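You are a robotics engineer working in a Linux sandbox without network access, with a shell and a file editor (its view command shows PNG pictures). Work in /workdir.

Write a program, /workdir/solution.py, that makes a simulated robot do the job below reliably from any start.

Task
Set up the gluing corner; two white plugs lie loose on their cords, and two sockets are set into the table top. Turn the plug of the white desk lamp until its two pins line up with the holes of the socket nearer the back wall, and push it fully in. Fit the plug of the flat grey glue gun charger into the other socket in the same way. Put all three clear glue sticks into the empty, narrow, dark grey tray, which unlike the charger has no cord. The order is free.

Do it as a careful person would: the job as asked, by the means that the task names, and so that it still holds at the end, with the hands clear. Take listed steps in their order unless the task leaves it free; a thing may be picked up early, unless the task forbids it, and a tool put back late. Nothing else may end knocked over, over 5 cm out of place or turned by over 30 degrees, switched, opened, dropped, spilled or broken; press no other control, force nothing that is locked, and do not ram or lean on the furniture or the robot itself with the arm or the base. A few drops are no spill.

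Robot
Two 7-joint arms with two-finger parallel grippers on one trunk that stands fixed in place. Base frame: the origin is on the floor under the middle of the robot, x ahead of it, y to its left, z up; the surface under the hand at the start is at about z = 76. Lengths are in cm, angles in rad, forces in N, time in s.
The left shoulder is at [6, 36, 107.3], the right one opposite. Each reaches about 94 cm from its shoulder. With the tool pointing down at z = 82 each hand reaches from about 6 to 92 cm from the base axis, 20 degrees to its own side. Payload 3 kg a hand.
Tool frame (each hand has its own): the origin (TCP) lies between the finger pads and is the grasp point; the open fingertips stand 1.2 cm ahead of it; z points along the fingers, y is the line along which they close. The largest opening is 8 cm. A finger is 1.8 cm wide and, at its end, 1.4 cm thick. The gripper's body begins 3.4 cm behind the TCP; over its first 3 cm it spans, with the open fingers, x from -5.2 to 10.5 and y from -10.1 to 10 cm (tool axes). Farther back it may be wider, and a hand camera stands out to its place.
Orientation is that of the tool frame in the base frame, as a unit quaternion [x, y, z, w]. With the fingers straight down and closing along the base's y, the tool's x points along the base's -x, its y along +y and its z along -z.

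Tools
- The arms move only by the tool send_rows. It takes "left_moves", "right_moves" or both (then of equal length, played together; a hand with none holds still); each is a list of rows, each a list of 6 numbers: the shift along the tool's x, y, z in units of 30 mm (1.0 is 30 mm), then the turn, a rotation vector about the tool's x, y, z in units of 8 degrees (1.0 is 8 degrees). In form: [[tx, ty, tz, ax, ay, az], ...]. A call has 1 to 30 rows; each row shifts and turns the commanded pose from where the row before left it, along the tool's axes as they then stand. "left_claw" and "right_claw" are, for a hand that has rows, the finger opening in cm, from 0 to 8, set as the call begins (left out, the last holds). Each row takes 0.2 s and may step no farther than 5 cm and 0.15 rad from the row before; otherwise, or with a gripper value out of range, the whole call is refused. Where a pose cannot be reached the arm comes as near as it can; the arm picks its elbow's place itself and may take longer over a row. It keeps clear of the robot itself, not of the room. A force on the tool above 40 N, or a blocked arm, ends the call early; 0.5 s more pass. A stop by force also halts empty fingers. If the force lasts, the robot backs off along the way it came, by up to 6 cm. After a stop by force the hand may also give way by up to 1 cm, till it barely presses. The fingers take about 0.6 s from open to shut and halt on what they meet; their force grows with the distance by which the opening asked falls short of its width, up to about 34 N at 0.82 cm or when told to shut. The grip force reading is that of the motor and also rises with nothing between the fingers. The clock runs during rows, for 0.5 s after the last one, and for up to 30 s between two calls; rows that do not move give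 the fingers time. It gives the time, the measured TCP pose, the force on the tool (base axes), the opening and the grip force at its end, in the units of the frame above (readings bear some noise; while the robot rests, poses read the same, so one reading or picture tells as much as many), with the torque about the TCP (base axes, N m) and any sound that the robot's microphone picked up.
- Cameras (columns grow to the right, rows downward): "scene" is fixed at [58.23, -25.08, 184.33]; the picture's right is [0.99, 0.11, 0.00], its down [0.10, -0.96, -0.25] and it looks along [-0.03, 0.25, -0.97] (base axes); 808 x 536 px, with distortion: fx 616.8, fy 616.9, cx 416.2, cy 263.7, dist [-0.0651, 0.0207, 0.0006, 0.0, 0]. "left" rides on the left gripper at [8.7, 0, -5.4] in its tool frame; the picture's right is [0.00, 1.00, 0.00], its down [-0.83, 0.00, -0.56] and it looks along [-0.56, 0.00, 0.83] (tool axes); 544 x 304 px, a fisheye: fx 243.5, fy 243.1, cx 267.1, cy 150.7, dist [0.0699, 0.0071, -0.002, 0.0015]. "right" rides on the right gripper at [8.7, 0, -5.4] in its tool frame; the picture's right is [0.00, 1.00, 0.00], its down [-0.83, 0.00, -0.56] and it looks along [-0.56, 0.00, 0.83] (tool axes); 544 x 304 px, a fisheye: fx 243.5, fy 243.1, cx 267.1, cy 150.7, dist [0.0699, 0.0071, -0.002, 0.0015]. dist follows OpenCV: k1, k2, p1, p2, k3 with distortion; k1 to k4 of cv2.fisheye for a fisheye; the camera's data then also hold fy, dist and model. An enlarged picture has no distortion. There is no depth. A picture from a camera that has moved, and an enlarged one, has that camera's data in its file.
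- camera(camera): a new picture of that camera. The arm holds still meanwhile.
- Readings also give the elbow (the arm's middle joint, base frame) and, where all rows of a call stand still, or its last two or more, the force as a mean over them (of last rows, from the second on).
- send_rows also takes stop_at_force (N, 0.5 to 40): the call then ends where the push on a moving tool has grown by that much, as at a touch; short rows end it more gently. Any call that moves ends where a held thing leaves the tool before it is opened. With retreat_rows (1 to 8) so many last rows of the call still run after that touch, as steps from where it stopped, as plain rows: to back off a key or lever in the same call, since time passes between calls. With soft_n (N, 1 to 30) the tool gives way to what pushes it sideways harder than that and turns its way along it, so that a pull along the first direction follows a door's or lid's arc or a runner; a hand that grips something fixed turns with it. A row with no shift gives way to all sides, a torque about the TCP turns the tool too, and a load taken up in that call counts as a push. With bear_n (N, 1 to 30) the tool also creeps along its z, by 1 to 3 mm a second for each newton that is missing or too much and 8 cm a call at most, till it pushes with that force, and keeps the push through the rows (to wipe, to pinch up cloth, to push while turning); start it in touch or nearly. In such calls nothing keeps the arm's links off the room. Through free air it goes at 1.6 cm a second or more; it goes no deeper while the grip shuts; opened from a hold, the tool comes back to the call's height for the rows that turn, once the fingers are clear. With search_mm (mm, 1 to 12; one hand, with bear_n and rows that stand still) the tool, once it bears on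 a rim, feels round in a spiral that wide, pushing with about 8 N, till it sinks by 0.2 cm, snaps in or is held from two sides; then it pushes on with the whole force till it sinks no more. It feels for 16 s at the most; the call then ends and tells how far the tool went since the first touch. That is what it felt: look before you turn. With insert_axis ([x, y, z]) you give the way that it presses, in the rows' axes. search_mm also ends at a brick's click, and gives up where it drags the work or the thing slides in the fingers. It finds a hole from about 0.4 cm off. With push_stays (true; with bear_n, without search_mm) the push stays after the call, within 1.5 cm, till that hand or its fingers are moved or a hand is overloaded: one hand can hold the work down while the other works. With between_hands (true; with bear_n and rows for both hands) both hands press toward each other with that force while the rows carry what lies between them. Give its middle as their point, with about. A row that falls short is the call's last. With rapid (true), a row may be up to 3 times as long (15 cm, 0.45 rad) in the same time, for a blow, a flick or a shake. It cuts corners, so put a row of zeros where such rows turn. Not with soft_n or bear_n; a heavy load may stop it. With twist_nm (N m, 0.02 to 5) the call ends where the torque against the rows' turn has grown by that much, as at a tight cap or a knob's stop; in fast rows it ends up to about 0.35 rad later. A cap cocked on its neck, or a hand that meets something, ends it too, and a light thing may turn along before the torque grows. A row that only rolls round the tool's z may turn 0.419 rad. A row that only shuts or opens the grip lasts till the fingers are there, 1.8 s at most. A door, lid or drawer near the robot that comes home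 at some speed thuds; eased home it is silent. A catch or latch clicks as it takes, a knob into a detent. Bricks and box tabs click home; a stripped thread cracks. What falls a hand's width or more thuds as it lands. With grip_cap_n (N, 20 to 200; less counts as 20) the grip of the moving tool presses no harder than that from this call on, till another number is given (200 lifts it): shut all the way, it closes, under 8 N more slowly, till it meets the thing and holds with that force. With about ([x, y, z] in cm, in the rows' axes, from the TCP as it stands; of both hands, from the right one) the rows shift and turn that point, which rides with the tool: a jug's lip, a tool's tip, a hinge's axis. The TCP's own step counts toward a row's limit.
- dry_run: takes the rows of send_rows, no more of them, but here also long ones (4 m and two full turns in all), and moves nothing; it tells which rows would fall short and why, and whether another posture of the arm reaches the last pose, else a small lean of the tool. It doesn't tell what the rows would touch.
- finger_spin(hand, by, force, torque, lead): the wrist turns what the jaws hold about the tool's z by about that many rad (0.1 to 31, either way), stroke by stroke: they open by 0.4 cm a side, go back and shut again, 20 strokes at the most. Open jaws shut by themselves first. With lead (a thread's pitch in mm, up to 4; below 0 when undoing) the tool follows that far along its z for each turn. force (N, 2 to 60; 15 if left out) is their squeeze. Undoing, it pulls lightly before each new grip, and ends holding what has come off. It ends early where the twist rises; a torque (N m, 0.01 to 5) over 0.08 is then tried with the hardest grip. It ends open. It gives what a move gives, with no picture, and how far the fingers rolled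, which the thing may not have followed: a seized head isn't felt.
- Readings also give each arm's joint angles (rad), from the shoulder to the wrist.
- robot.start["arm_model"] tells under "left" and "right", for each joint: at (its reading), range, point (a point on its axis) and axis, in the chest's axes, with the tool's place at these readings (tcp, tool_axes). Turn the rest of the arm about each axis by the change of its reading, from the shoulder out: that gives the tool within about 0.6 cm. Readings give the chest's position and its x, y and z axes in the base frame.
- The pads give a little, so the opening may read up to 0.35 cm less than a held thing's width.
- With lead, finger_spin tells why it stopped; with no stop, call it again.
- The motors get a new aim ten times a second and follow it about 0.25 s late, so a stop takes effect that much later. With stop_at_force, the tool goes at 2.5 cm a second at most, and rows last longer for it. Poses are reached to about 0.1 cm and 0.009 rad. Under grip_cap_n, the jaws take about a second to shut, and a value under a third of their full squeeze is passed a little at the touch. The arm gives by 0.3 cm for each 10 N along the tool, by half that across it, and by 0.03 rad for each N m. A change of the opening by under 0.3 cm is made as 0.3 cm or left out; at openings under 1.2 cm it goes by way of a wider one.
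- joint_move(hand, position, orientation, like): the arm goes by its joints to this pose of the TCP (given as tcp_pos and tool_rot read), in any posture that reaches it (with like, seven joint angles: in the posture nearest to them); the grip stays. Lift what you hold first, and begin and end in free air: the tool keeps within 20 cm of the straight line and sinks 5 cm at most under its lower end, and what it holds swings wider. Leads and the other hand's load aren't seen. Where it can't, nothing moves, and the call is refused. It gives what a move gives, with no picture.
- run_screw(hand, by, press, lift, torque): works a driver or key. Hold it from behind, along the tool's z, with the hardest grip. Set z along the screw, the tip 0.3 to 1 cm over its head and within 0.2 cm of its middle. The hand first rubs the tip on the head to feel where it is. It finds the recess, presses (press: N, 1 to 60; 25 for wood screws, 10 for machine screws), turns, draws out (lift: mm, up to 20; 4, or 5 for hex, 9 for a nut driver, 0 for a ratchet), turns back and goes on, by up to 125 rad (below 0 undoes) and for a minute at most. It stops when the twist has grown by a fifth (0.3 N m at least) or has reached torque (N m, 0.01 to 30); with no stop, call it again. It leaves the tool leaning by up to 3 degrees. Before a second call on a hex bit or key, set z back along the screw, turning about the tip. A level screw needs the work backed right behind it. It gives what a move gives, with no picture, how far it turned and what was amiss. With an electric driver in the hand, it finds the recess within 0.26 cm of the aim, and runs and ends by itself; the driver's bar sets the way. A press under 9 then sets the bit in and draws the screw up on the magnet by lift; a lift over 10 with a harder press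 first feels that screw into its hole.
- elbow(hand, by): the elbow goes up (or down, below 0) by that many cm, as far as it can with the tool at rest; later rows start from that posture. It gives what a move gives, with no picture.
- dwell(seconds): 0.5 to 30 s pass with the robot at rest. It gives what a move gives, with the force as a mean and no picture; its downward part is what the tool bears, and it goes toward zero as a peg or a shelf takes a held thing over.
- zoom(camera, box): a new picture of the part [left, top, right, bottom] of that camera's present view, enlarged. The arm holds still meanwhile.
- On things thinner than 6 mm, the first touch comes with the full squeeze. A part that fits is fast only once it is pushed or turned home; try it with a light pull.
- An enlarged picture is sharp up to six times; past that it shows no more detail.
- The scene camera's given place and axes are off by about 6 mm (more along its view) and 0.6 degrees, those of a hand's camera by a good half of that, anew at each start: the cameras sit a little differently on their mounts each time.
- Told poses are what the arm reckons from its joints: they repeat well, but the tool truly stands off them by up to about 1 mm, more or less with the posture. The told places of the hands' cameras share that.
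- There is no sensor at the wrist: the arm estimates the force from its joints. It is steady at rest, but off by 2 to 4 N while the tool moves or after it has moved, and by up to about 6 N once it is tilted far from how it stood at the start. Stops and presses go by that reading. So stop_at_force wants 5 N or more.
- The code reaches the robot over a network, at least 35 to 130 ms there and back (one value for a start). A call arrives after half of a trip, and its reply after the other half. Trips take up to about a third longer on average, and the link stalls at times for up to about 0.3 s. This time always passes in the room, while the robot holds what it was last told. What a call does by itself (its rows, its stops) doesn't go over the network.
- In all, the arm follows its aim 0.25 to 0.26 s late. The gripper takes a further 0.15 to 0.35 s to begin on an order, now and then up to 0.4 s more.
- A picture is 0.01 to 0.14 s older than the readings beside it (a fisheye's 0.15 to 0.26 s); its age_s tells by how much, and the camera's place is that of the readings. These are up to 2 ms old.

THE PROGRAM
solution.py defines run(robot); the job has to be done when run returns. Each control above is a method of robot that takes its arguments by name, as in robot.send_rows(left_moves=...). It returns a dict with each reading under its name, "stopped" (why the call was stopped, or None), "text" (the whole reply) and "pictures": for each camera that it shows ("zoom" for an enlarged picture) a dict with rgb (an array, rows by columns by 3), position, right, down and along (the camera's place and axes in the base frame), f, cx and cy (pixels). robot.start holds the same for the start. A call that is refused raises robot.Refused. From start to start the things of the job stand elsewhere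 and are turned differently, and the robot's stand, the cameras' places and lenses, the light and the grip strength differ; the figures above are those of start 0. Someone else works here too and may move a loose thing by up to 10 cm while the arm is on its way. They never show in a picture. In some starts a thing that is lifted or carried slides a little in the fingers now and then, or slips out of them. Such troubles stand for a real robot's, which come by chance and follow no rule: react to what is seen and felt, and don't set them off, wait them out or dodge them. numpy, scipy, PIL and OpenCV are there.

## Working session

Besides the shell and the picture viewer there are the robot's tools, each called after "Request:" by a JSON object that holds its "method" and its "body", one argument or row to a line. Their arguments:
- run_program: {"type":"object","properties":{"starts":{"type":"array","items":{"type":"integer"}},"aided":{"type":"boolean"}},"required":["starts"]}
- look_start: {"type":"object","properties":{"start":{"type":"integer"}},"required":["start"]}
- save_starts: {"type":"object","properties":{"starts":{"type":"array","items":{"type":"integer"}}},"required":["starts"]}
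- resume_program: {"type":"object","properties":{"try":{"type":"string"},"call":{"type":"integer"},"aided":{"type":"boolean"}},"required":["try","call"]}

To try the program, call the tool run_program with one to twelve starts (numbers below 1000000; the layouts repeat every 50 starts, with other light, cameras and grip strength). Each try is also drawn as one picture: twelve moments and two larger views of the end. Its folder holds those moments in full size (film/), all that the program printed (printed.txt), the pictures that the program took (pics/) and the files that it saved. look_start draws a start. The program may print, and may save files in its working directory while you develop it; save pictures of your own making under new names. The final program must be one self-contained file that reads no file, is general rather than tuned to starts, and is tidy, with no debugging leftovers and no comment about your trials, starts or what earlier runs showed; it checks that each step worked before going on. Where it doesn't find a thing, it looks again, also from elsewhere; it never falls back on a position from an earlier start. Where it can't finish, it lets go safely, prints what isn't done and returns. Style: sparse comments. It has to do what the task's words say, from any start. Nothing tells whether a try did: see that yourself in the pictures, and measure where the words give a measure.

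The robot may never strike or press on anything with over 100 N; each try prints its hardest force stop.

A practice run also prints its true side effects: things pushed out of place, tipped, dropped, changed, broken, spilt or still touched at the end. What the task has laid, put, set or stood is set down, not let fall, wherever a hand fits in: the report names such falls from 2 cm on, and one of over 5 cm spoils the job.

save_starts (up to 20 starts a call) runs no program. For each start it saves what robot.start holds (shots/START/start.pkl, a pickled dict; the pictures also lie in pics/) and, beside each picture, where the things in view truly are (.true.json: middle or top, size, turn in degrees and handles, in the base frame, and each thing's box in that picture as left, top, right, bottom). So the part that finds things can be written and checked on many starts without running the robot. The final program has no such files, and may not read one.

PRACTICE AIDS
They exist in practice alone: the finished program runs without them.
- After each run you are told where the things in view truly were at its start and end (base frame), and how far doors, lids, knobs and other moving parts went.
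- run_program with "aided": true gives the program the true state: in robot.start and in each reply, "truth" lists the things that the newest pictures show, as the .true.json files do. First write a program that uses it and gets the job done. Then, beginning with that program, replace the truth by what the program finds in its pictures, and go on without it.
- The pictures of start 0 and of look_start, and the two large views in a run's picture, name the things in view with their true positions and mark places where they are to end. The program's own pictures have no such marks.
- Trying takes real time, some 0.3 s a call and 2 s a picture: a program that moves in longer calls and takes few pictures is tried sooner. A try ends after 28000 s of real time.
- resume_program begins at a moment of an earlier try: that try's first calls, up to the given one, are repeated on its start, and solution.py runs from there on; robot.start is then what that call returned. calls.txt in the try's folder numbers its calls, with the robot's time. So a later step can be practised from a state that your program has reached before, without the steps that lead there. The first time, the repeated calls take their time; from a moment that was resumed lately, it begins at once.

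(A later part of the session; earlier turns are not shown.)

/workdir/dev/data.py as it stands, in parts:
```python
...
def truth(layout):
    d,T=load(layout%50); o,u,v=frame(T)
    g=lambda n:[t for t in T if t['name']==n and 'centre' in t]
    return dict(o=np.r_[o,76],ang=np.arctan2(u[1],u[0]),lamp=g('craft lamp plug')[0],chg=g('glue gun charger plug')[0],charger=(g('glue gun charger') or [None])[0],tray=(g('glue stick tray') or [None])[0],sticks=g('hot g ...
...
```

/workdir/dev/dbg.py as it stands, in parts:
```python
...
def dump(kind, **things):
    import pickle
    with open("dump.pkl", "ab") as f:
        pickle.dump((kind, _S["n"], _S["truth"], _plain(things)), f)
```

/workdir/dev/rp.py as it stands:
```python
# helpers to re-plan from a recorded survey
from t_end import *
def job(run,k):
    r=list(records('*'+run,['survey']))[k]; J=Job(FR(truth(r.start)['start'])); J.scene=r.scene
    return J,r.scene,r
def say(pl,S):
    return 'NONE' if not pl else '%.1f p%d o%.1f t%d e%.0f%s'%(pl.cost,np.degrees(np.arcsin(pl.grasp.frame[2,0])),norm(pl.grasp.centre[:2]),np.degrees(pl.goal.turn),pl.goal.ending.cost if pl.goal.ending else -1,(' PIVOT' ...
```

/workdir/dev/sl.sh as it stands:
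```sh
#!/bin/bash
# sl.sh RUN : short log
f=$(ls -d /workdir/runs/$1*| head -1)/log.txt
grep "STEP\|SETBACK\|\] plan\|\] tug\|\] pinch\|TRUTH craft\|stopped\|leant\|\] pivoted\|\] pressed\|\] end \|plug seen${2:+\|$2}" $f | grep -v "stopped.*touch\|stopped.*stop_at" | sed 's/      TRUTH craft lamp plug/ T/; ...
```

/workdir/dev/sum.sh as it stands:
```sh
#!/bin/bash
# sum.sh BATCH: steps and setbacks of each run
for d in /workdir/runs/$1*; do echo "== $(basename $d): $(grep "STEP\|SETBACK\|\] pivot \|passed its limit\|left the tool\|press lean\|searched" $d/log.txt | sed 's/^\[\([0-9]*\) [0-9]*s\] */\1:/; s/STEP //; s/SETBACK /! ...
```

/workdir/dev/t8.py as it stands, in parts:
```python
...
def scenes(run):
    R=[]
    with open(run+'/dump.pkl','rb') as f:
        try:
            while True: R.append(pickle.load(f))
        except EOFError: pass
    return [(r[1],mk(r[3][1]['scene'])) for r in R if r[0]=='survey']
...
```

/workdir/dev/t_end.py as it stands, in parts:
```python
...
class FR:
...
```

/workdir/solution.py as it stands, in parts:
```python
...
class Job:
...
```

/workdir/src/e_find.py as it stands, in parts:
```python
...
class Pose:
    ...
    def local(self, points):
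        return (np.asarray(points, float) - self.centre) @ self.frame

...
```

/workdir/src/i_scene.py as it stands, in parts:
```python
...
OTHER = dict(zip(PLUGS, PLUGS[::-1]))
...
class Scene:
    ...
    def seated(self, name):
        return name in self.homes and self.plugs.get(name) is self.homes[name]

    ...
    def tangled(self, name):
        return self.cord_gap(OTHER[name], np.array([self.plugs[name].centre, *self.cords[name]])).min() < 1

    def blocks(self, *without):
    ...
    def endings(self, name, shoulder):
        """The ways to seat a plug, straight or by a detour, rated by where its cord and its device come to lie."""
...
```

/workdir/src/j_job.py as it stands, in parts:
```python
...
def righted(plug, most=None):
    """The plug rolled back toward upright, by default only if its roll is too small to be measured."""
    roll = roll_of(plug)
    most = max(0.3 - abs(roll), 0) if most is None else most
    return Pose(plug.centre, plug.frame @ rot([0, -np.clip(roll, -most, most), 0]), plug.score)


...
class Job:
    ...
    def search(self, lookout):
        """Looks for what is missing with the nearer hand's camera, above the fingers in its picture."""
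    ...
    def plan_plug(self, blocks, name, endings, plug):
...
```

View /workdir/dev/a.png

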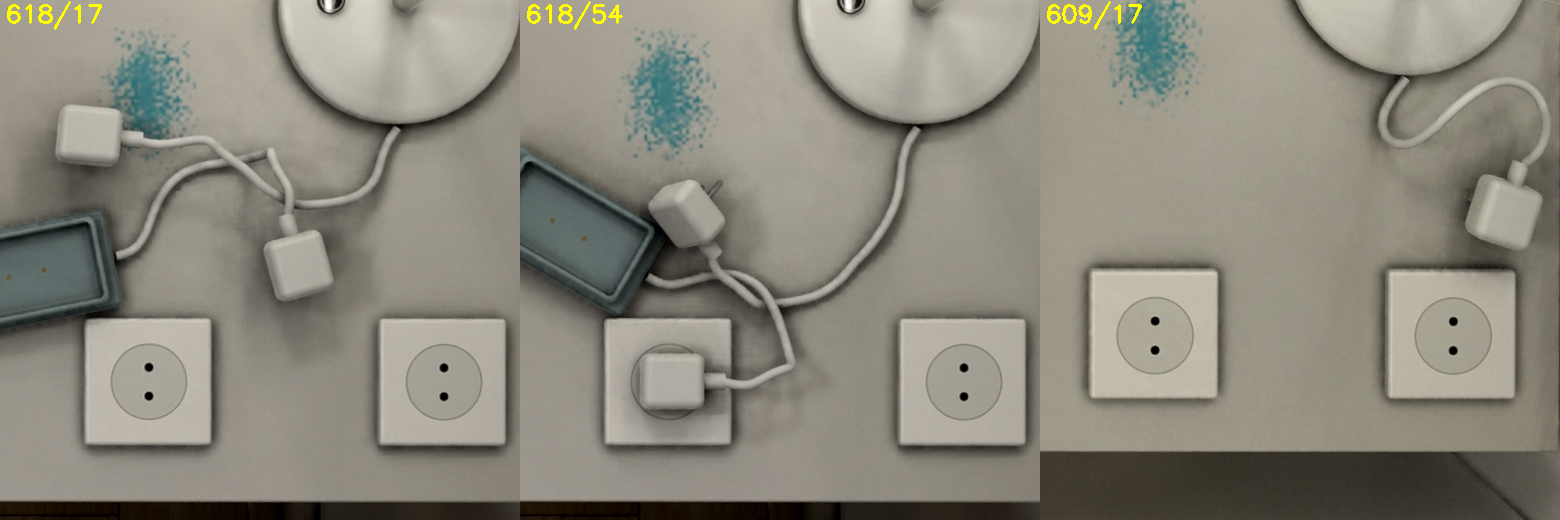

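```bash
cd /workdir && for r in 025_start418 041_start368 045_start468 046_start518 060_start618 061_start618; do dev/sum.sh $r | cut -c1-420; done; dev/sl.sh 061_start618 "touch\|held\|socket seen" | grep -v "row \| Tc \|plug seen" | sed -n '/STEP lamp/,$p' | cut -c1-110 | head -64
```

```text
== 025_start418: 20:sticks 68:charger 104:lamp 104:!no grasp was found 115:lamp 115:!no grasp was found 124:lamp 124:!no grasp was found 140:lamp 140:!no grasp was found 150:lamp 150:!no grasp was found 160:lamp 160:!no grasp was found 
Not done: the lamp's plug is not in its socket
== 041_start368: 18:charger 55:lamp 73:lamp 81:pivot 107:press 118:65N 
== 045_start468: 15:charger 48:lamp 64:lamp 71:!the plug is not squarely in the fingers 81:lamp 83:!the plug is not where it was 90:lamp 115:press 138:!the plug stands on its cord 150:lamp 185:press 207:!the cord cannot be reached 214:lamp 216:!the plug is not where it was 223:lamp 251:press 272:!the plug stands on its cord 
Not done: the lamp's plug is not in its socket
== 046_start518: 16:charger 43:press 66:!the cord cannot be reached 73:charger 80:53N 82:67N 82:!the thing slipped or was held back 93:lamp 112:lamp 114:!the plug is not where it was 122:lamp 129:!the plug is not squarely in the fingers 140:lamp 181:charger 
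== 060_start618: 17:charger 54:lamp 74:lamp 95:lamp 95:!there is no clear way for the arm 105:lamp 105:!there is no clear way for the arm 116:lamp 117:!the arm met something on its way 131:lamp 140:45N 140:!the thing was held back 154:lamp 188:press 
== 061_start618: 17:charger 54:lamp 74:lamp 121:pivot 155:!something lies on the socket 169:lamp 171:!the plug is not where it was 180:lamp 182:!the plug is not where it was 197:lamp 203:!the plug is not where it was 212:lamp 215:!the plug is not where it was 231:searched (-62 8) False 236:searched (-62 40) False 242:searched (-38 40) False 250:searched (-38 8) False 255:searched (-14 10) False 
Not done: the lamp's plug is not in its socket
[54] STEP lamp
[54] plan 17.28 grasp [1.03 -0.00 1.62] 35.00 skew 0.00 goal [-16.39 8.57 2.09] turn -60.00
[56]  T err [0.83 -0.37 -0.47] z 78.40 yaw err 1.86 tilt 64.70 true 68
[56] plan 11.94 grasp [1.03 -0.00 1.62] 35.00 skew 0.00 goal [-15.88 8.97 2.13] turn -60.00
[74]  T err [0.18 -0.35 -0.29] z 78.20 yaw err -0.14 tilt 50.98 true 50
[74] STEP lamp
[74] plan 23.30 grasp [1.27 -0.00 1.42] 45.00 skew 0.00 goal [-14.35 10.43 1.91] turn -30.00
[76]  T err [-0.14 0.25 -0.70] z 78.20 yaw err 19.21 tilt 20.82 true 50
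[76] plan 5.37 grasp [0.00 0.60 0.55] 25.00 skew -11.00 goal [-0.26 0.00 1.19] turn 270.08
[78]  T err [-0.05 -0.27 -0.00] z 78.20 yaw err 0.74 tilt 49.84 true 50
[78] plan 16.60 grasp [0.00 1.10 0.42] 25.00 skew -22.00 goal [0.00 0.00 1.20] turn 86.07
[83] held [0.34 -0.11 1.34] was [0.88 0.24 1.05] [3.58 3.56 -6.10] 0.27
[83]  T err [0.01 -0.20 -0.05] z 78.30 yaw err -1.61 tilt 48.75 true 58
[85] held [0.40 -0.04 1.42] was [0.34 -0.11 1.34] [-1.55 -2.15 1.82] 0.31
[85]  T err [0.04 -0.09 -0.16] z 80.40 yaw err -0.61 tilt 48.96 true 58
[88] socket seen [-0.26 -0.00 0.00] -0.62 0.83
[89] held [-0.21 0.03 1.86] was [0.40 -0.04 1.42] [-2.56 1.50 2.51] 0.38
[89]  T err [0.35 -0.42 -0.64] z 82.20 yaw err 1.45 tilt 1.60 true 44
[91] held [-1.09 -0.04 1.63] was [-0.21 0.03 1.86] [1.48 -0.09 0.53] 0.32
[91]  T err [0.52 -0.29 -0.98] z 81.70 yaw err 0.83 tilt 0.93 true 74
[96] touch 0.18 [1.43 -3.48 7.89]
[97]    text: the right tool went since the first touch: [-0.1, 0.24, 1.07]
[105] held [-1.76 -0.08 1.83] was [-1.09 -0.04 1.63] [-1.33 -1.70 0.26] 0.30
[105]  T err [0.24 -0.21 -1.51] z 80.60 yaw err 0.19 tilt 1.75 true 81
[105] end -0.04 [0.91 0.10 -10.90] False
[107] held [-1.72 -0.10 1.76] was [-1.76 -0.08 1.83] [1.66 -0.61 0.58] 0.26
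[107]  T err [0.23 -0.17 -1.42] z 82.40 yaw err 0.42 tilt 2.19 true 82
[109] socket seen [-0.25 0.02 0.00] -0.50 0.87
[110] held [-1.71 -0.06 1.80] was [-1.72 -0.10 1.76] [-0.51 -0.10 -1.34] 0.29
[110]  T err [0.35 -0.30 -1.38] z 83.50 yaw err 0.98 tilt 5.35 true 75
[112] held [-1.68 -0.04 1.79] was [-1.71 -0.06 1.80] [0.06 0.61 0.05] 0.27
[112]  T err [0.32 -0.26 -1.31] z 81.90 yaw err 1.27 tilt 5.62 true 75
[116] touch -0.32 [-0.51 0.06 4.30]
[117]    text: the right tool went since the first touch: [-0.17, 0.26, -0.06]
[119] held [-1.42 0.10 1.51] was [-1.68 -0.04 1.79] [0.94 7.79 0.75] 0.26
[119]  T err [0.47 -0.63 -0.97] z 80.60 yaw err 1.21 tilt 14.64 true 74
[119] end -0.55 [2.28 -6.09 12.03] False
[121] held [-1.51 0.02 1.57] was [-1.42 0.10 1.51] [-0.71 -0.90 0.53] 0.28
[121]  T err [0.44 -0.52 -1.13] z 82.90 yaw err 0.47 tilt 12.83 true 75
[123] held [-1.43 -0.00 1.54] was [-1.51 0.02 1.57] [0.51 -0.43 1.38] 0.29
[123]  T err [0.33 -0.31 -1.13] z 81.60 yaw err -1.08 tilt 0.64 true 87
[125] pivoted [-6.65 2.78 16.12] [-0.04 0.41 0.87] lean [16.99 18.68] rel [-0.63 -15.78 -1.58]
[128] held [-1.53 -0.01 0.82] was [-1.80 0.06 1.09] [-0.71 -2.83 0.02] 0.26
[128]  T err [0.24 -0.20 -0.70] z 82.20 yaw err 0.73 tilt 17.19 true 99
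[131] socket seen [-0.28 -0.00 0.00] -0.59 0.86
[132] held [-1.00 -0.00 1.38] was [-1.53 -0.01 0.82] [0.61 1.78 -1.01] 0.24
[132]  T err [0.97 -0.85 -0.62] z 82.70 yaw err 0.75 tilt 1.65 true 82
[134] held [-1.58 0.06 1.65] was [-1.00 -0.00 1.38] [-0.26 -3.69 1.92] 0.24
[134]  T err [0.60 -0.65 -1.26] z 81.30 yaw err -0.77 tilt 3.08 true 83
[139] touch -0.60 [1.74 -3.16 1.83]
[140]    text: the right tool went since the first touch: [0.14, 0.19, -0.18]
[142] held [-0.12 -0.05 1.03] was [-1.58 0.06 1.65] [0.86 0.40 0.06] 0.25
[142]  T err [1.31 -1.03 0.25] z 80.60 yaw err -0.55 tilt 2.31 true 79
[142] end -1.80 [2.85 -5.87 1.70] False
[144] held [0.03 0.01 0.97] was [-0.12 -0.05 1.03] [-0.20 0.73 -1.35] 0.28
[144]  T err [1.37 -1.15 0.37] z 83.00 yaw err 0.56 tilt 1.29 true 79
[147] socket seen [-0.28 0.07 0.00] -0.71 0.87
[148] held [-0.46 -0.03 1.15] was [0.03 0.01 0.97] [-0.33 -0.23 -0.49] 0.22
[148]  T err [1.13 -1.00 -0.13] z 81.80 yaw err 0.68 tilt 0.86 true 79
[150] held [-1.13 -0.03 1.41] was [-0.46 -0.03 1.15] [0.04 0.50 0.36] 0.24
[150]  T err [0.80 -0.78 -0.72] z 80.90 yaw err 0.36 tilt 0.23 true 80
[155] touch -0.82 [2.05 -5.06 -3.56]
[155] SETBACK something lies on the socket
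[169]  T err [0.72 -0.57 -2.35] z 81.10 yaw err -179.00 tilt 35.53 true 109
```

```bash
cd /workdir && sed -n '/^def fit_plug(/,/^def fit_plugged/p' src/e_find.py; grep -n "^def \|^class " src/d_fit.py src/e_find.py | cut -d: -f3 | tr '\n' ';'; cat dev/t_h5.py | head -30; for d in runs/0[5-7]*; do n=$(ls $d/pics 2>/dev/null | wc -l); [ $n -gt 0 ] && echo -n "$(basename $d | cut -c1-3) "; done | tr ' ' '\n' | uniq -c | tr '\n' ' '
```

```text
def fit_plug(view, guess, reach, scene, known=None):
    """Finds the pose of a plug near a point: upright, fallen or standing in a socket.

    A known turn counts where the picture hides the cord's sleeve."""
    edge_map, floor = EdgeMap(view, guess, 4.8 + reach), scene.floor
    for socket in scene.sockets.values():
        edge_map.discount(socket.world(rectangle(PLATE_HALF, 0.2)[0]))

    def pose(x):
        frames = yawed(x[:, 2]) @ rot(x[:, 3:4] * [1, 0, 0]) @ rot(x[:, 4:5] * [0, 1, 0])
        points, height = guess + x[:, :2] @ edge_map.axes[:2], rest_height(frames) + x[:, 5]
        return view.at_height(points, floor(view.at_height(points, TABLE_Z + 0.4 + height)) + height), frames

    def score(shape, slack):
        return lambda x: (shape.match(edge_map, *pose(x), slack) - 0.06 * x[:, 3] ** 2
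                          - np.minimum(0.15 * x[:, 4] ** 2, 0.04) - 0.015 * np.log1p((x[:, 5] / 0.25) ** 2)
                          - (0 if known is None else 0.12 * (np.cos(x[:, 2] - known) < 0.7)))

    line = np.arange(-reach, reach + 0.01, 0.4)
    yaws = np.arange(24) * np.pi / 12
    starts = []
    for lie, quarter in itertools.product(PLUG_LIES, np.split(yaws, 4)):
        x = np.array([(a, b, yaw, *lie, 0) for a in line for b in line for yaw in quarter])
        starts.append(x[score(ROUGH_PLUG, 0.4)(x).argmax()])
    x, _ = climb(score(ROUGH_PLUG, 0.25), starts, [0.2, 0.2, 0.1, 0.2, 0.12, 0.1], 5, 30)
    x, _ = climb(score(ROUGH_PLUG, 0.15), x[:14], [0.1, 0.1, 0.06, 0.1, 0.08, 0.15], 5)
    x = np.concatenate([x[:6], x[:3] * [1, 1, 1, -1, -1, 1] + [0, 0, np.pi, 0, 0, 0]])
    x, _ = climb(score(FINE_PLUG, 0.08), x, [0.06, 0.06, 0.04, 0.08, 0.08, 0.3], 8)
    x, values = climb(score(FINE_PLUG, 0), x[:5], [0.02, 0.02, 0.015, 0.03, 0.03, 0.15], 8)
    centres, frames = pose(x)
    found = Pose(centres[0], frames[0], values[0])
    for socket in scene.sockets.values():
        if norm((view.at_height(found.centre, PLATE_Z + 2) - socket.centre)[:2]) < 1.5:
            return max(found, fit_plugged(view, socket), key=lambda plug: plug.score - 0.05 * (plug is found))
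    return found


def fit_plugged(view, socket):
class EdgeMap;def climb(score, starts, spread, rounds=6, tries=40, shrink=0.7);def box_edges(half, counts);class PlugShape;def rest_height(frames);class Pose;def rectangle(half, spacing, trim=0.0);def outline_maps(top, outline, angles, blur, floor, image=None);def filled_maps(top, half, angles, image);def peaks(top, maps, angles, apart, count);def table_candidates(views);def fit_socket(view, guess, reach);def table_view(views, table, z, step, along=(-74, 9), across=(-14, 64));def box_candidates(top, free);def spot(view, points, size);def lamp_candidates(top);def fit_level(score, guess, reach);def fit_tray(view, guess, reach);def fit_charger(view, guess);def plug_candidates(top, free);def fit_plug(view, guess, reach, scene, known=None);def fit_plugged(view, socket);def fit_held_plug(view, tool, guess, floor=-np.inf, felt=None);def faint_marks(top, free);def stick_candidates(top, free, angles, count);def segment_gap(a, b);def fit_stick(view, guess);from replay import *
imgs=[]
for spec in sys.argv[1:]:
    run,n=spec.split(':')
    for r in records(run,['held']):
        if r.n==int(n):
            h=fit_held_plug(r.view,r.tool,r.held,r.floor,r.felt)
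            imgs+=[r.view.rgb[...,::-1].copy(),draw_plug(r.view,r.tool.carrying(h),draw_plug(r.view,r.tool.carrying(r.held),None,(0,255,0)))]
            print(spec,h.centre,r.held.centre,h.score,r.held.score)
sheet(imgs,2,(760,425))
      1 050       2 051      10 052      12 053      12 054      12 055       1 056       1 057       4 058       1 059       4 060       3 061       1 062       4 063       1 064       1 065       2 066       1 067       1 068       1 069       1 070       8 071       1 072 
```

```bash
cd /workdir && sed -n '/^def fit_plugged(/,/^def faint_marks/p' src/e_find.py; grep -n "PLUG_LIES =" -A2 src/e_find.py; sed -n '/^class PlugShape/,/^def rest_height/p' src/d_fit.py; cd dev; python3 t_h5.py 061_start618:83 061_start618:89 061_start618:91 061_start618:110 >/dev/null; python3 -c "
import cv2; a=cv2.imread('a.png'); h=a.shape[0]//4
import numpy as np
cv2.imwrite('a.png',np.hstack([cv2.resize(np.clip(a[i*h:(i+1)*h,760:]*1.6,0,255).astype('uint8'),(390,390),interpolation=cv2.INTER_AREA) for i in range(4)]))"
```

```text
def fit_plugged(view, socket):
    """The pose of a plug whose pins are in a socket's holes, however deep."""
    edge_map = EdgeMap(view, socket.centre + 2 * UP, 5.5)

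    def pose(x):
        return socket.world(SEATED + x[:, :3]), socket.frame @ yawed(x[:, 3])

    def score(slack):
        return lambda x: (FINE_PLUG.match(edge_map, *pose(x), slack, PLATE_Z + 0.1) - 0.3 * norm(x[:, :2]) ** 2
                          - np.abs(x[:, 2] - np.clip(x[:, 2], -0.1, PIN_LENGTH)) - np.cos(x[:, 3]) ** 2)

    x = [(0, 0, height, turn) for height in (0, 0.5, 1.0, 1.5) for turn in (np.pi / 2, -np.pi / 2)]
    x, _ = climb(score(0.12), x, [0.12, 0.12, 0.15, 0.02])
    x, values = climb(score(0), x[:4], [0.04, 0.04, 0.08, 0.01], 8)
    centres, frames = pose(x)
    return Pose(centres[0], frames[0], values[0])


def fit_held_plug(view, tool, guess, floor=-np.inf, felt=None):
    """A plug's pose in the tool frame; the pads leave it free only in their own plane.

    The outline tells little of its pitch: that comes from the guess, or from where the pins were
    felt along the x of a pose."""
    edge_map = EdgeMap(view, tool.world(guess.centre), 4.6, 0.35)
    pinched = guess.frame[:, np.abs(guess.frame[1]).argmax()]
    flush = rot(np.cross(pinched, [0, np.sign(pinched[1]), 0])) @ guess.frame

    def pose(x):
        return guess.centre * [1, 0, 1] + x[:, :3], rot(x[:, 3:]) @ flush

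    def score(shape, slack):
        def value(x):
            centres, frames = pose(x)
            doubt = np.log1p((x / [1.5, 0.2, 1.5, 0.06, 0.7 if felt else 0.12, 0.06]) ** 2).sum(1)
            if felt:
                doubt += (felt.local(tool.world(centres + frames @ PIN_ENDS))[:, 0] / 0.25) ** 2
            return shape.match(edge_map, tool.world(centres), tool.frame @ frames, slack, floor) - 0.03 * doubt
        return value

    line = np.arange(-1.5, 1.51, 0.15)
    pitches = np.radians(np.arange(-40, 41, 5))
    x = np.array(list(itertools.product(line, [0], line, [0], pitches, [0])))
    values = score(ROUGH_PLUG, 0.15)(x).reshape(-1, len(pitches))
    x = x.reshape(-1, len(pitches), 6)[values.argmax(0), np.arange(len(pitches))]
    x, _ = climb(score(FINE_PLUG, 0.08), x, [0.08, 0.05, 0.08, 0.03, 0.04, 0.03], 9)
    x, values = climb(score(FINE_PLUG, 0), x[:6], [0.03, 0.02, 0.03, 0.005, 0.02, 0.005], 12, 60, 0.8)
    centres, frames = pose(x)
    return Pose(centres[0], frames[0], values[0])


def faint_marks(top, free):
222:PLUG_LIES = ([(pitch, 0) for pitch in (-1.15, -0.75, -0.4, 0, 0.45, 0.85)]
223-             + [(0, roll) for roll in (-1.57, -1.05, -0.55, 0.55, 1.05, 1.57, np.pi)])
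224-
class PlugShape:
    """Outline of a plug: a rounded box with pins toward -z and the cord's sleeve toward -y."""

    def __init__(self, density):
        core = PLUG_HALF - PLUG_ROUND
        points, ways, outs, lengths = box_edges(core, (density, density, density // 2))
        rows = [(*point, *way, length, PLUG_ROUND) for point, way, length in zip(points, ways, lengths)]
        corners = np.repeat(list(itertools.product((-1, 1), repeat=3)), 3, 0)
        rows += [(*corner * core, *unit(corner * (1 + np.eye(3)[k % 3])), 0.25, PLUG_ROUND)
                 for k, corner in enumerate(corners)]
        self.outs = np.concatenate([outs, corners])
        self.domed = np.arange(len(rows)) >= len(outs)
        count = density // 2 + 1
        for side in (-1, 1):
            rows += [(0, y, SLEEVE_END[2], 0, side, 0, 2.2 / count, SLEEVE_RADIUS) for y in np.linspace(-2.2, -3.2, count)]
            rows += [(x, 0, z, 0, 0, side, 1.6 / count, PIN_RADIUS)
                     for x in PIN_TIPS[:, 0] for z in np.linspace(-1.45, -2.75, count)]
        for x, z, _ in heading(np.linspace(0, 2 * np.pi, density, endpoint=False)):
            rows.append((*SLEEVE_END + SLEEVE_RADIUS * np.array([x, 0, z]), -z, 0, x, 2.5 / density, 0))
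        rows += [(*(tip + PIN_RADIUS * UP), 0, 0, -1, 0.8, PIN_RADIUS) for tip in PIN_TIPS]
        self.domed = np.r_[self.domed, np.arange(len(self.outs), len(rows)) >= len(rows) - 2]
        rows = np.array(rows)
        self.points, self.ways, self.lengths, self.radii = rows[:, :3], rows[:, 3:6], rows[:, 6], rows[:, 7:]

    def outline(self, eye):
        """For eyes in the plug's frame: outline points, weights, tangents and the length that should stand out."""
        sight = unit(eye[:, None] - self.points)
        normal, n = np.cross(self.ways, sight), len(self.outs)
        weight = norm(normal) * self.lengths
        normal = unit(normal)
        normal[:, self.domed] = np.cross(sight[:, self.domed], normal[:, self.domed])
        normal[:, :n] *= np.sign(dot(normal[:, :n], self.outs))[..., None]
        weight[:, :n] *= (normal[:, :n] * self.outs).min(-1) > -1e-6
        points = self.points + self.radii * normal
        planes = (np.multiply.outer((-1, 1), PLUG_HALF - 0.06)[:, None, None] - points[:, n:]) / (sight[:, n:] + 1e-9)
        enter, leave = planes.min(0).max(-1), planes.max(0).min(-1)
        weight[:, n:] *= np.maximum(enter, 0) > leave
        faint = dot(weight[:, n:], (enter < leave) & (self.points[n:, 1] < 0))
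        return points, weight, np.cross(normal, sight), weight.sum(1) - 0.65 * faint

    def match(self, edge_map, centres, frames, slack, floor=-np.inf):
        """How well a picture's edges follow the outline above a floor, for each pose."""
        points, weight, tangents, length = self.outline(turned(inv(frames), edge_map.eye - centres))
        points = points @ inv(frames) + centres[:, None]
        sunk = weight * (points[..., 2] < floor)
        followed = dot(edge_map.support(points, tangents @ inv(frames), slack), weight - sunk)
        return 2 * followed / (length - sunk.sum(1) + 19)


ROUGH_PLUG, FINE_PLUG = PlugShape(4), PlugShape(8)


def rest_height(frames):
```

View /workdir/dev/a.png

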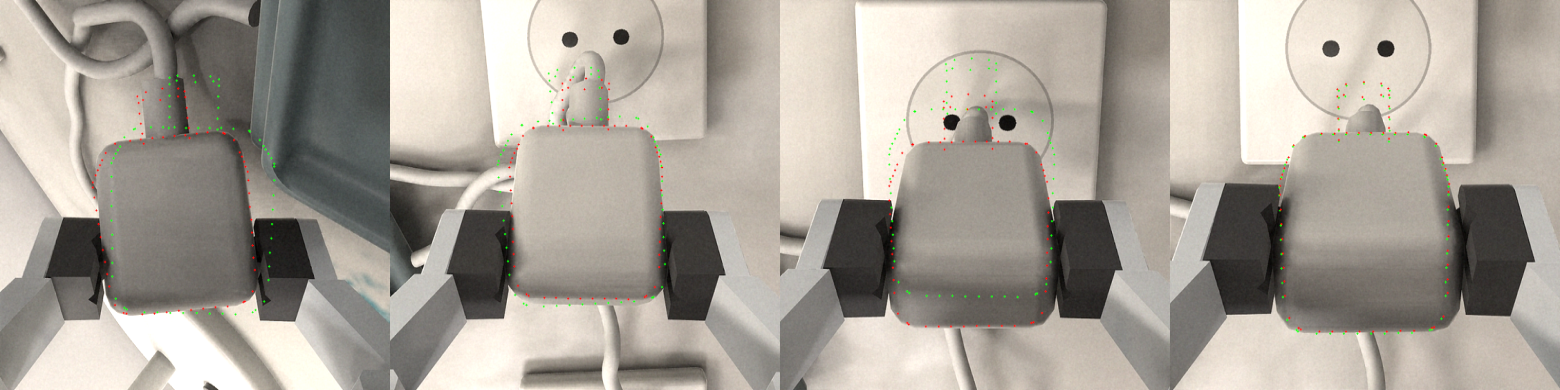

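```bash
cd /workdir/dev; cat > t17.py <<'E'
from t8 import *
from rp import FR,say
def cases():
    for d in sorted(glob.glob('/workdir/runs/*_start*')):
        if int(d.split('/')[-1][:3])<41 or not os.path.exists(d+'/dump.pkl'): continue
        log=open(d+'/log.txt').read(); c=0
        for n,S in scenes(d):
            m=re.search(r'\[%d \d+s\] STEP (lamp|charger)'%n,log)
            if m and len(S.cords)==len(S.plugs) and S.seated(OTHER[m[1]]) and S.tangled(m[1]) and c<2: c+=1; yield d,n,m[1]
def one(a):
    d,n,name=a; S=dict(scenes(d))[n]; J=Job(FR(truth(int(d.split('start')[1])%50)['start'])); J.scene=S; arm=J.rig.arms[0]; p=S.plugs[name]
    En=S.endings(name,arm.chain.shoulder); pl=J.plan_plug(S.blocks(name+' plug'),name,En,righted(p))
    return '%s/%d %s '%(d[-12:],n,name[0])+' '.join('%d%s=%.0f'%(np.degrees(e.turn),'A'*int(e.seat.local(S.sockets[OTHER[name]].centre)[1]>0),e.cost) for e in sorted(En,key=lambda e:e.cost)[:4])+' | '+say(pl,S)
if __name__=='__main__':
    from multiprocessing import Pool
    for s in Pool(2).map(one,list(cases())): print(s)
E
OMP_NUM_THREADS=1 python3 t17.py; cd ..; for r in 041_start368 045_start468 046_start518 060_start618; do grep "\] plan" runs/$r/log.txt | grep " 1.[12][09]\] turn\|-5.[0-9]* -*0.00" | awk '{print $1, $NF}' | tr '\n' ' '; echo; done
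```

```text
041_start356/53 l 274=0 -85=18 94A=19 | 8.3 p-10 o0.0 t274 e0 PIVOT skew 11
041_start368/55 l 223=0 43A=9 | 18.1 p25 o0.8 t-29 e-1 FETCH [-22.  16.]
041_start368/73 l 268=0 88A=3 -91=33 | 16.4 p24 o0.2 t-59 e-1 FETCH [-15.  10.]
041_start382/228 l 62=0 -117A=21 | 6.4 p39 o0.6 t62 e0
041_start388/52 l 162=0 -17A=15 | 17.3 p-35 o1.0 t59 e-1 FETCH [-19.   8.]
041_start388/141 l 130=0 -49A=18 | 3.9 p25 o0.0 t130 e0
041_start393/97 c 12=0 192A=24 | 15.6 p87 o0.6 t0 e-1 FETCH [-13.   6.]
041_start393/111 c 12=0 192A=24 | 15.6 p87 o0.6 t0 e-1 FETCH [-13.   6.]
045_start406/48 l 13=0 -166A=21 | 5.7 p45 o0.6 t13 e0
045_start438/57 l 145=0 -34A=16 | 14.1 p-35 o1.0 t90 e-1 FETCH [-19.   8.]
045_start438/75 l 135=0 -44A=17 | 6.1 p0 o0.0 t135 e0 PIVOT
045_start468/48 l 223=0 43A=9 | 26.2 p55 o1.5 t-90 e-1 FETCH [-17.  13.]
045_start468/64 l 273=0 93A=1 -86=30 | 14.7 p18 o1.5 t93 e1 skew -11
045_start493/117 c 13=0 193A=25 | 15.7 p87 o0.6 t0 e-1 FETCH [-13.   6.]
045_start493/136 c 34=0 214A=24 | 6.7 p51 o0.6 t34 e0
046_start518/181 c 0=0 179A=7 -180A=14 -180A=25 | 0.3 p0 o0.0 t0 e0
047_start543/114 c 46=0 226A=26 | 9.8 p51 o0.6 t46 e0 skew 11
047_start588/59 l 136=0 -43A=16 | 6.2 p-10 o0.0 t136 e0 PIVOT
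047_start588/84 l 123=0 -56A=18 | 1.5 p25 o0.6 t123 e0
048_start588/57 l 144=0 -35A=16 | 5.0 p18 o1.1 t144 e0
048_start588/80 l 121=0 -58A=18 | 6.1 p-10 o0.0 t121 e0 PIVOT
051_start588/94 c -63=0 116A=18 | 15.8 p21 o0.4 t0 e-1 FETCH [-7.  3.]
051_start588/113 c -100=0 79A=15 | 14.8 p65 o1.6 t-29 e-1 FETCH [-10.   1.]
055_start643/127 c 12=0 192A=24 | 15.8 p87 o0.6 t0 e-1 FETCH [-13.   6.]
055_start643/145 c -2=0 177A=20 | 13.1 p82 o0.6 t0 e-1 FETCH [-11.   5.]
055_start645/137 c 19=0 199A=9 19=10 | 0.8 p-10 o0.0 t19 e0 VIA
055_start645/158 c -2=0 -2=1 -2=7 177A=14 | 0.9 p-10 o0.0 t-2 e0 VIA
058_start602/150 l -3=0 -183A=21 | 1.3 p-29 o0.0 t-3 e0
060_start618/54 l 197=0 17A=12 | 18.3 p45 o1.3 t90 e-1 FETCH [-18.   9.]
060_start618/74 l 149=0 -30A=16 | 18.5 p-45 o1.3 t-90 e-1 FETCH [-16.  10.]
060_start620/218 l -101A=0 78=3 | 7.8 p-29 o0.6 t-101 e0
060_start620/242 l -104A=0 75=4 | 7.8 p-29 o0.6 t-104 e0
060_start632/331 l 11=0 -168A=29 | 33.2 p-84 o1.8 t59 e-1 FETCH [-17.   8.]
060_start632/358 l 15=0 -164A=33 | 15.5 p-55 o1.5 t0 e-1 FETCH [-22.  10.]
061_start618/54 l 229=0 49A=7 | 17.4 p35 o1.0 t-29 e-1 FETCH [-18.  14.]
061_start618/74 l 266=0 86A=2 -93=31 | 19.8 p45 o1.3 t-29 e-1 FETCH [-14.  10.]
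063_start620/209 l -167A=0 192A=29 12=33 | 23.2 p24 o0.3 t29 e-1 FETCH [-8.  3.]
063_start620/233 l -156A=0 203A=29 23=33 | 11.0 p-29 o0.6 t-156 e0
[18 -105.75 [20 -105.63 [75 105.08 
[15 -105.78 [17 -106.54 [64 93.28 [66 91.43 [68 95.04 [81 93.73 [90 93.63 [92 93.44 [152 1.04 [214 0.31 [223 0.42 [225 0.90 
[16 -105.97 [18 -105.27 [73 179.77 [75 180.11 [93 22.96 [112 -37.30 [122 146.46 [124 140.01 [126 141.02 [140 140.00 [142 148.36 [144 141.24 [181 -0.05 [183 0.32 
[17 -106.02 [19 -105.61 [133 178.72 [154 145.85 [156 145.94 
```

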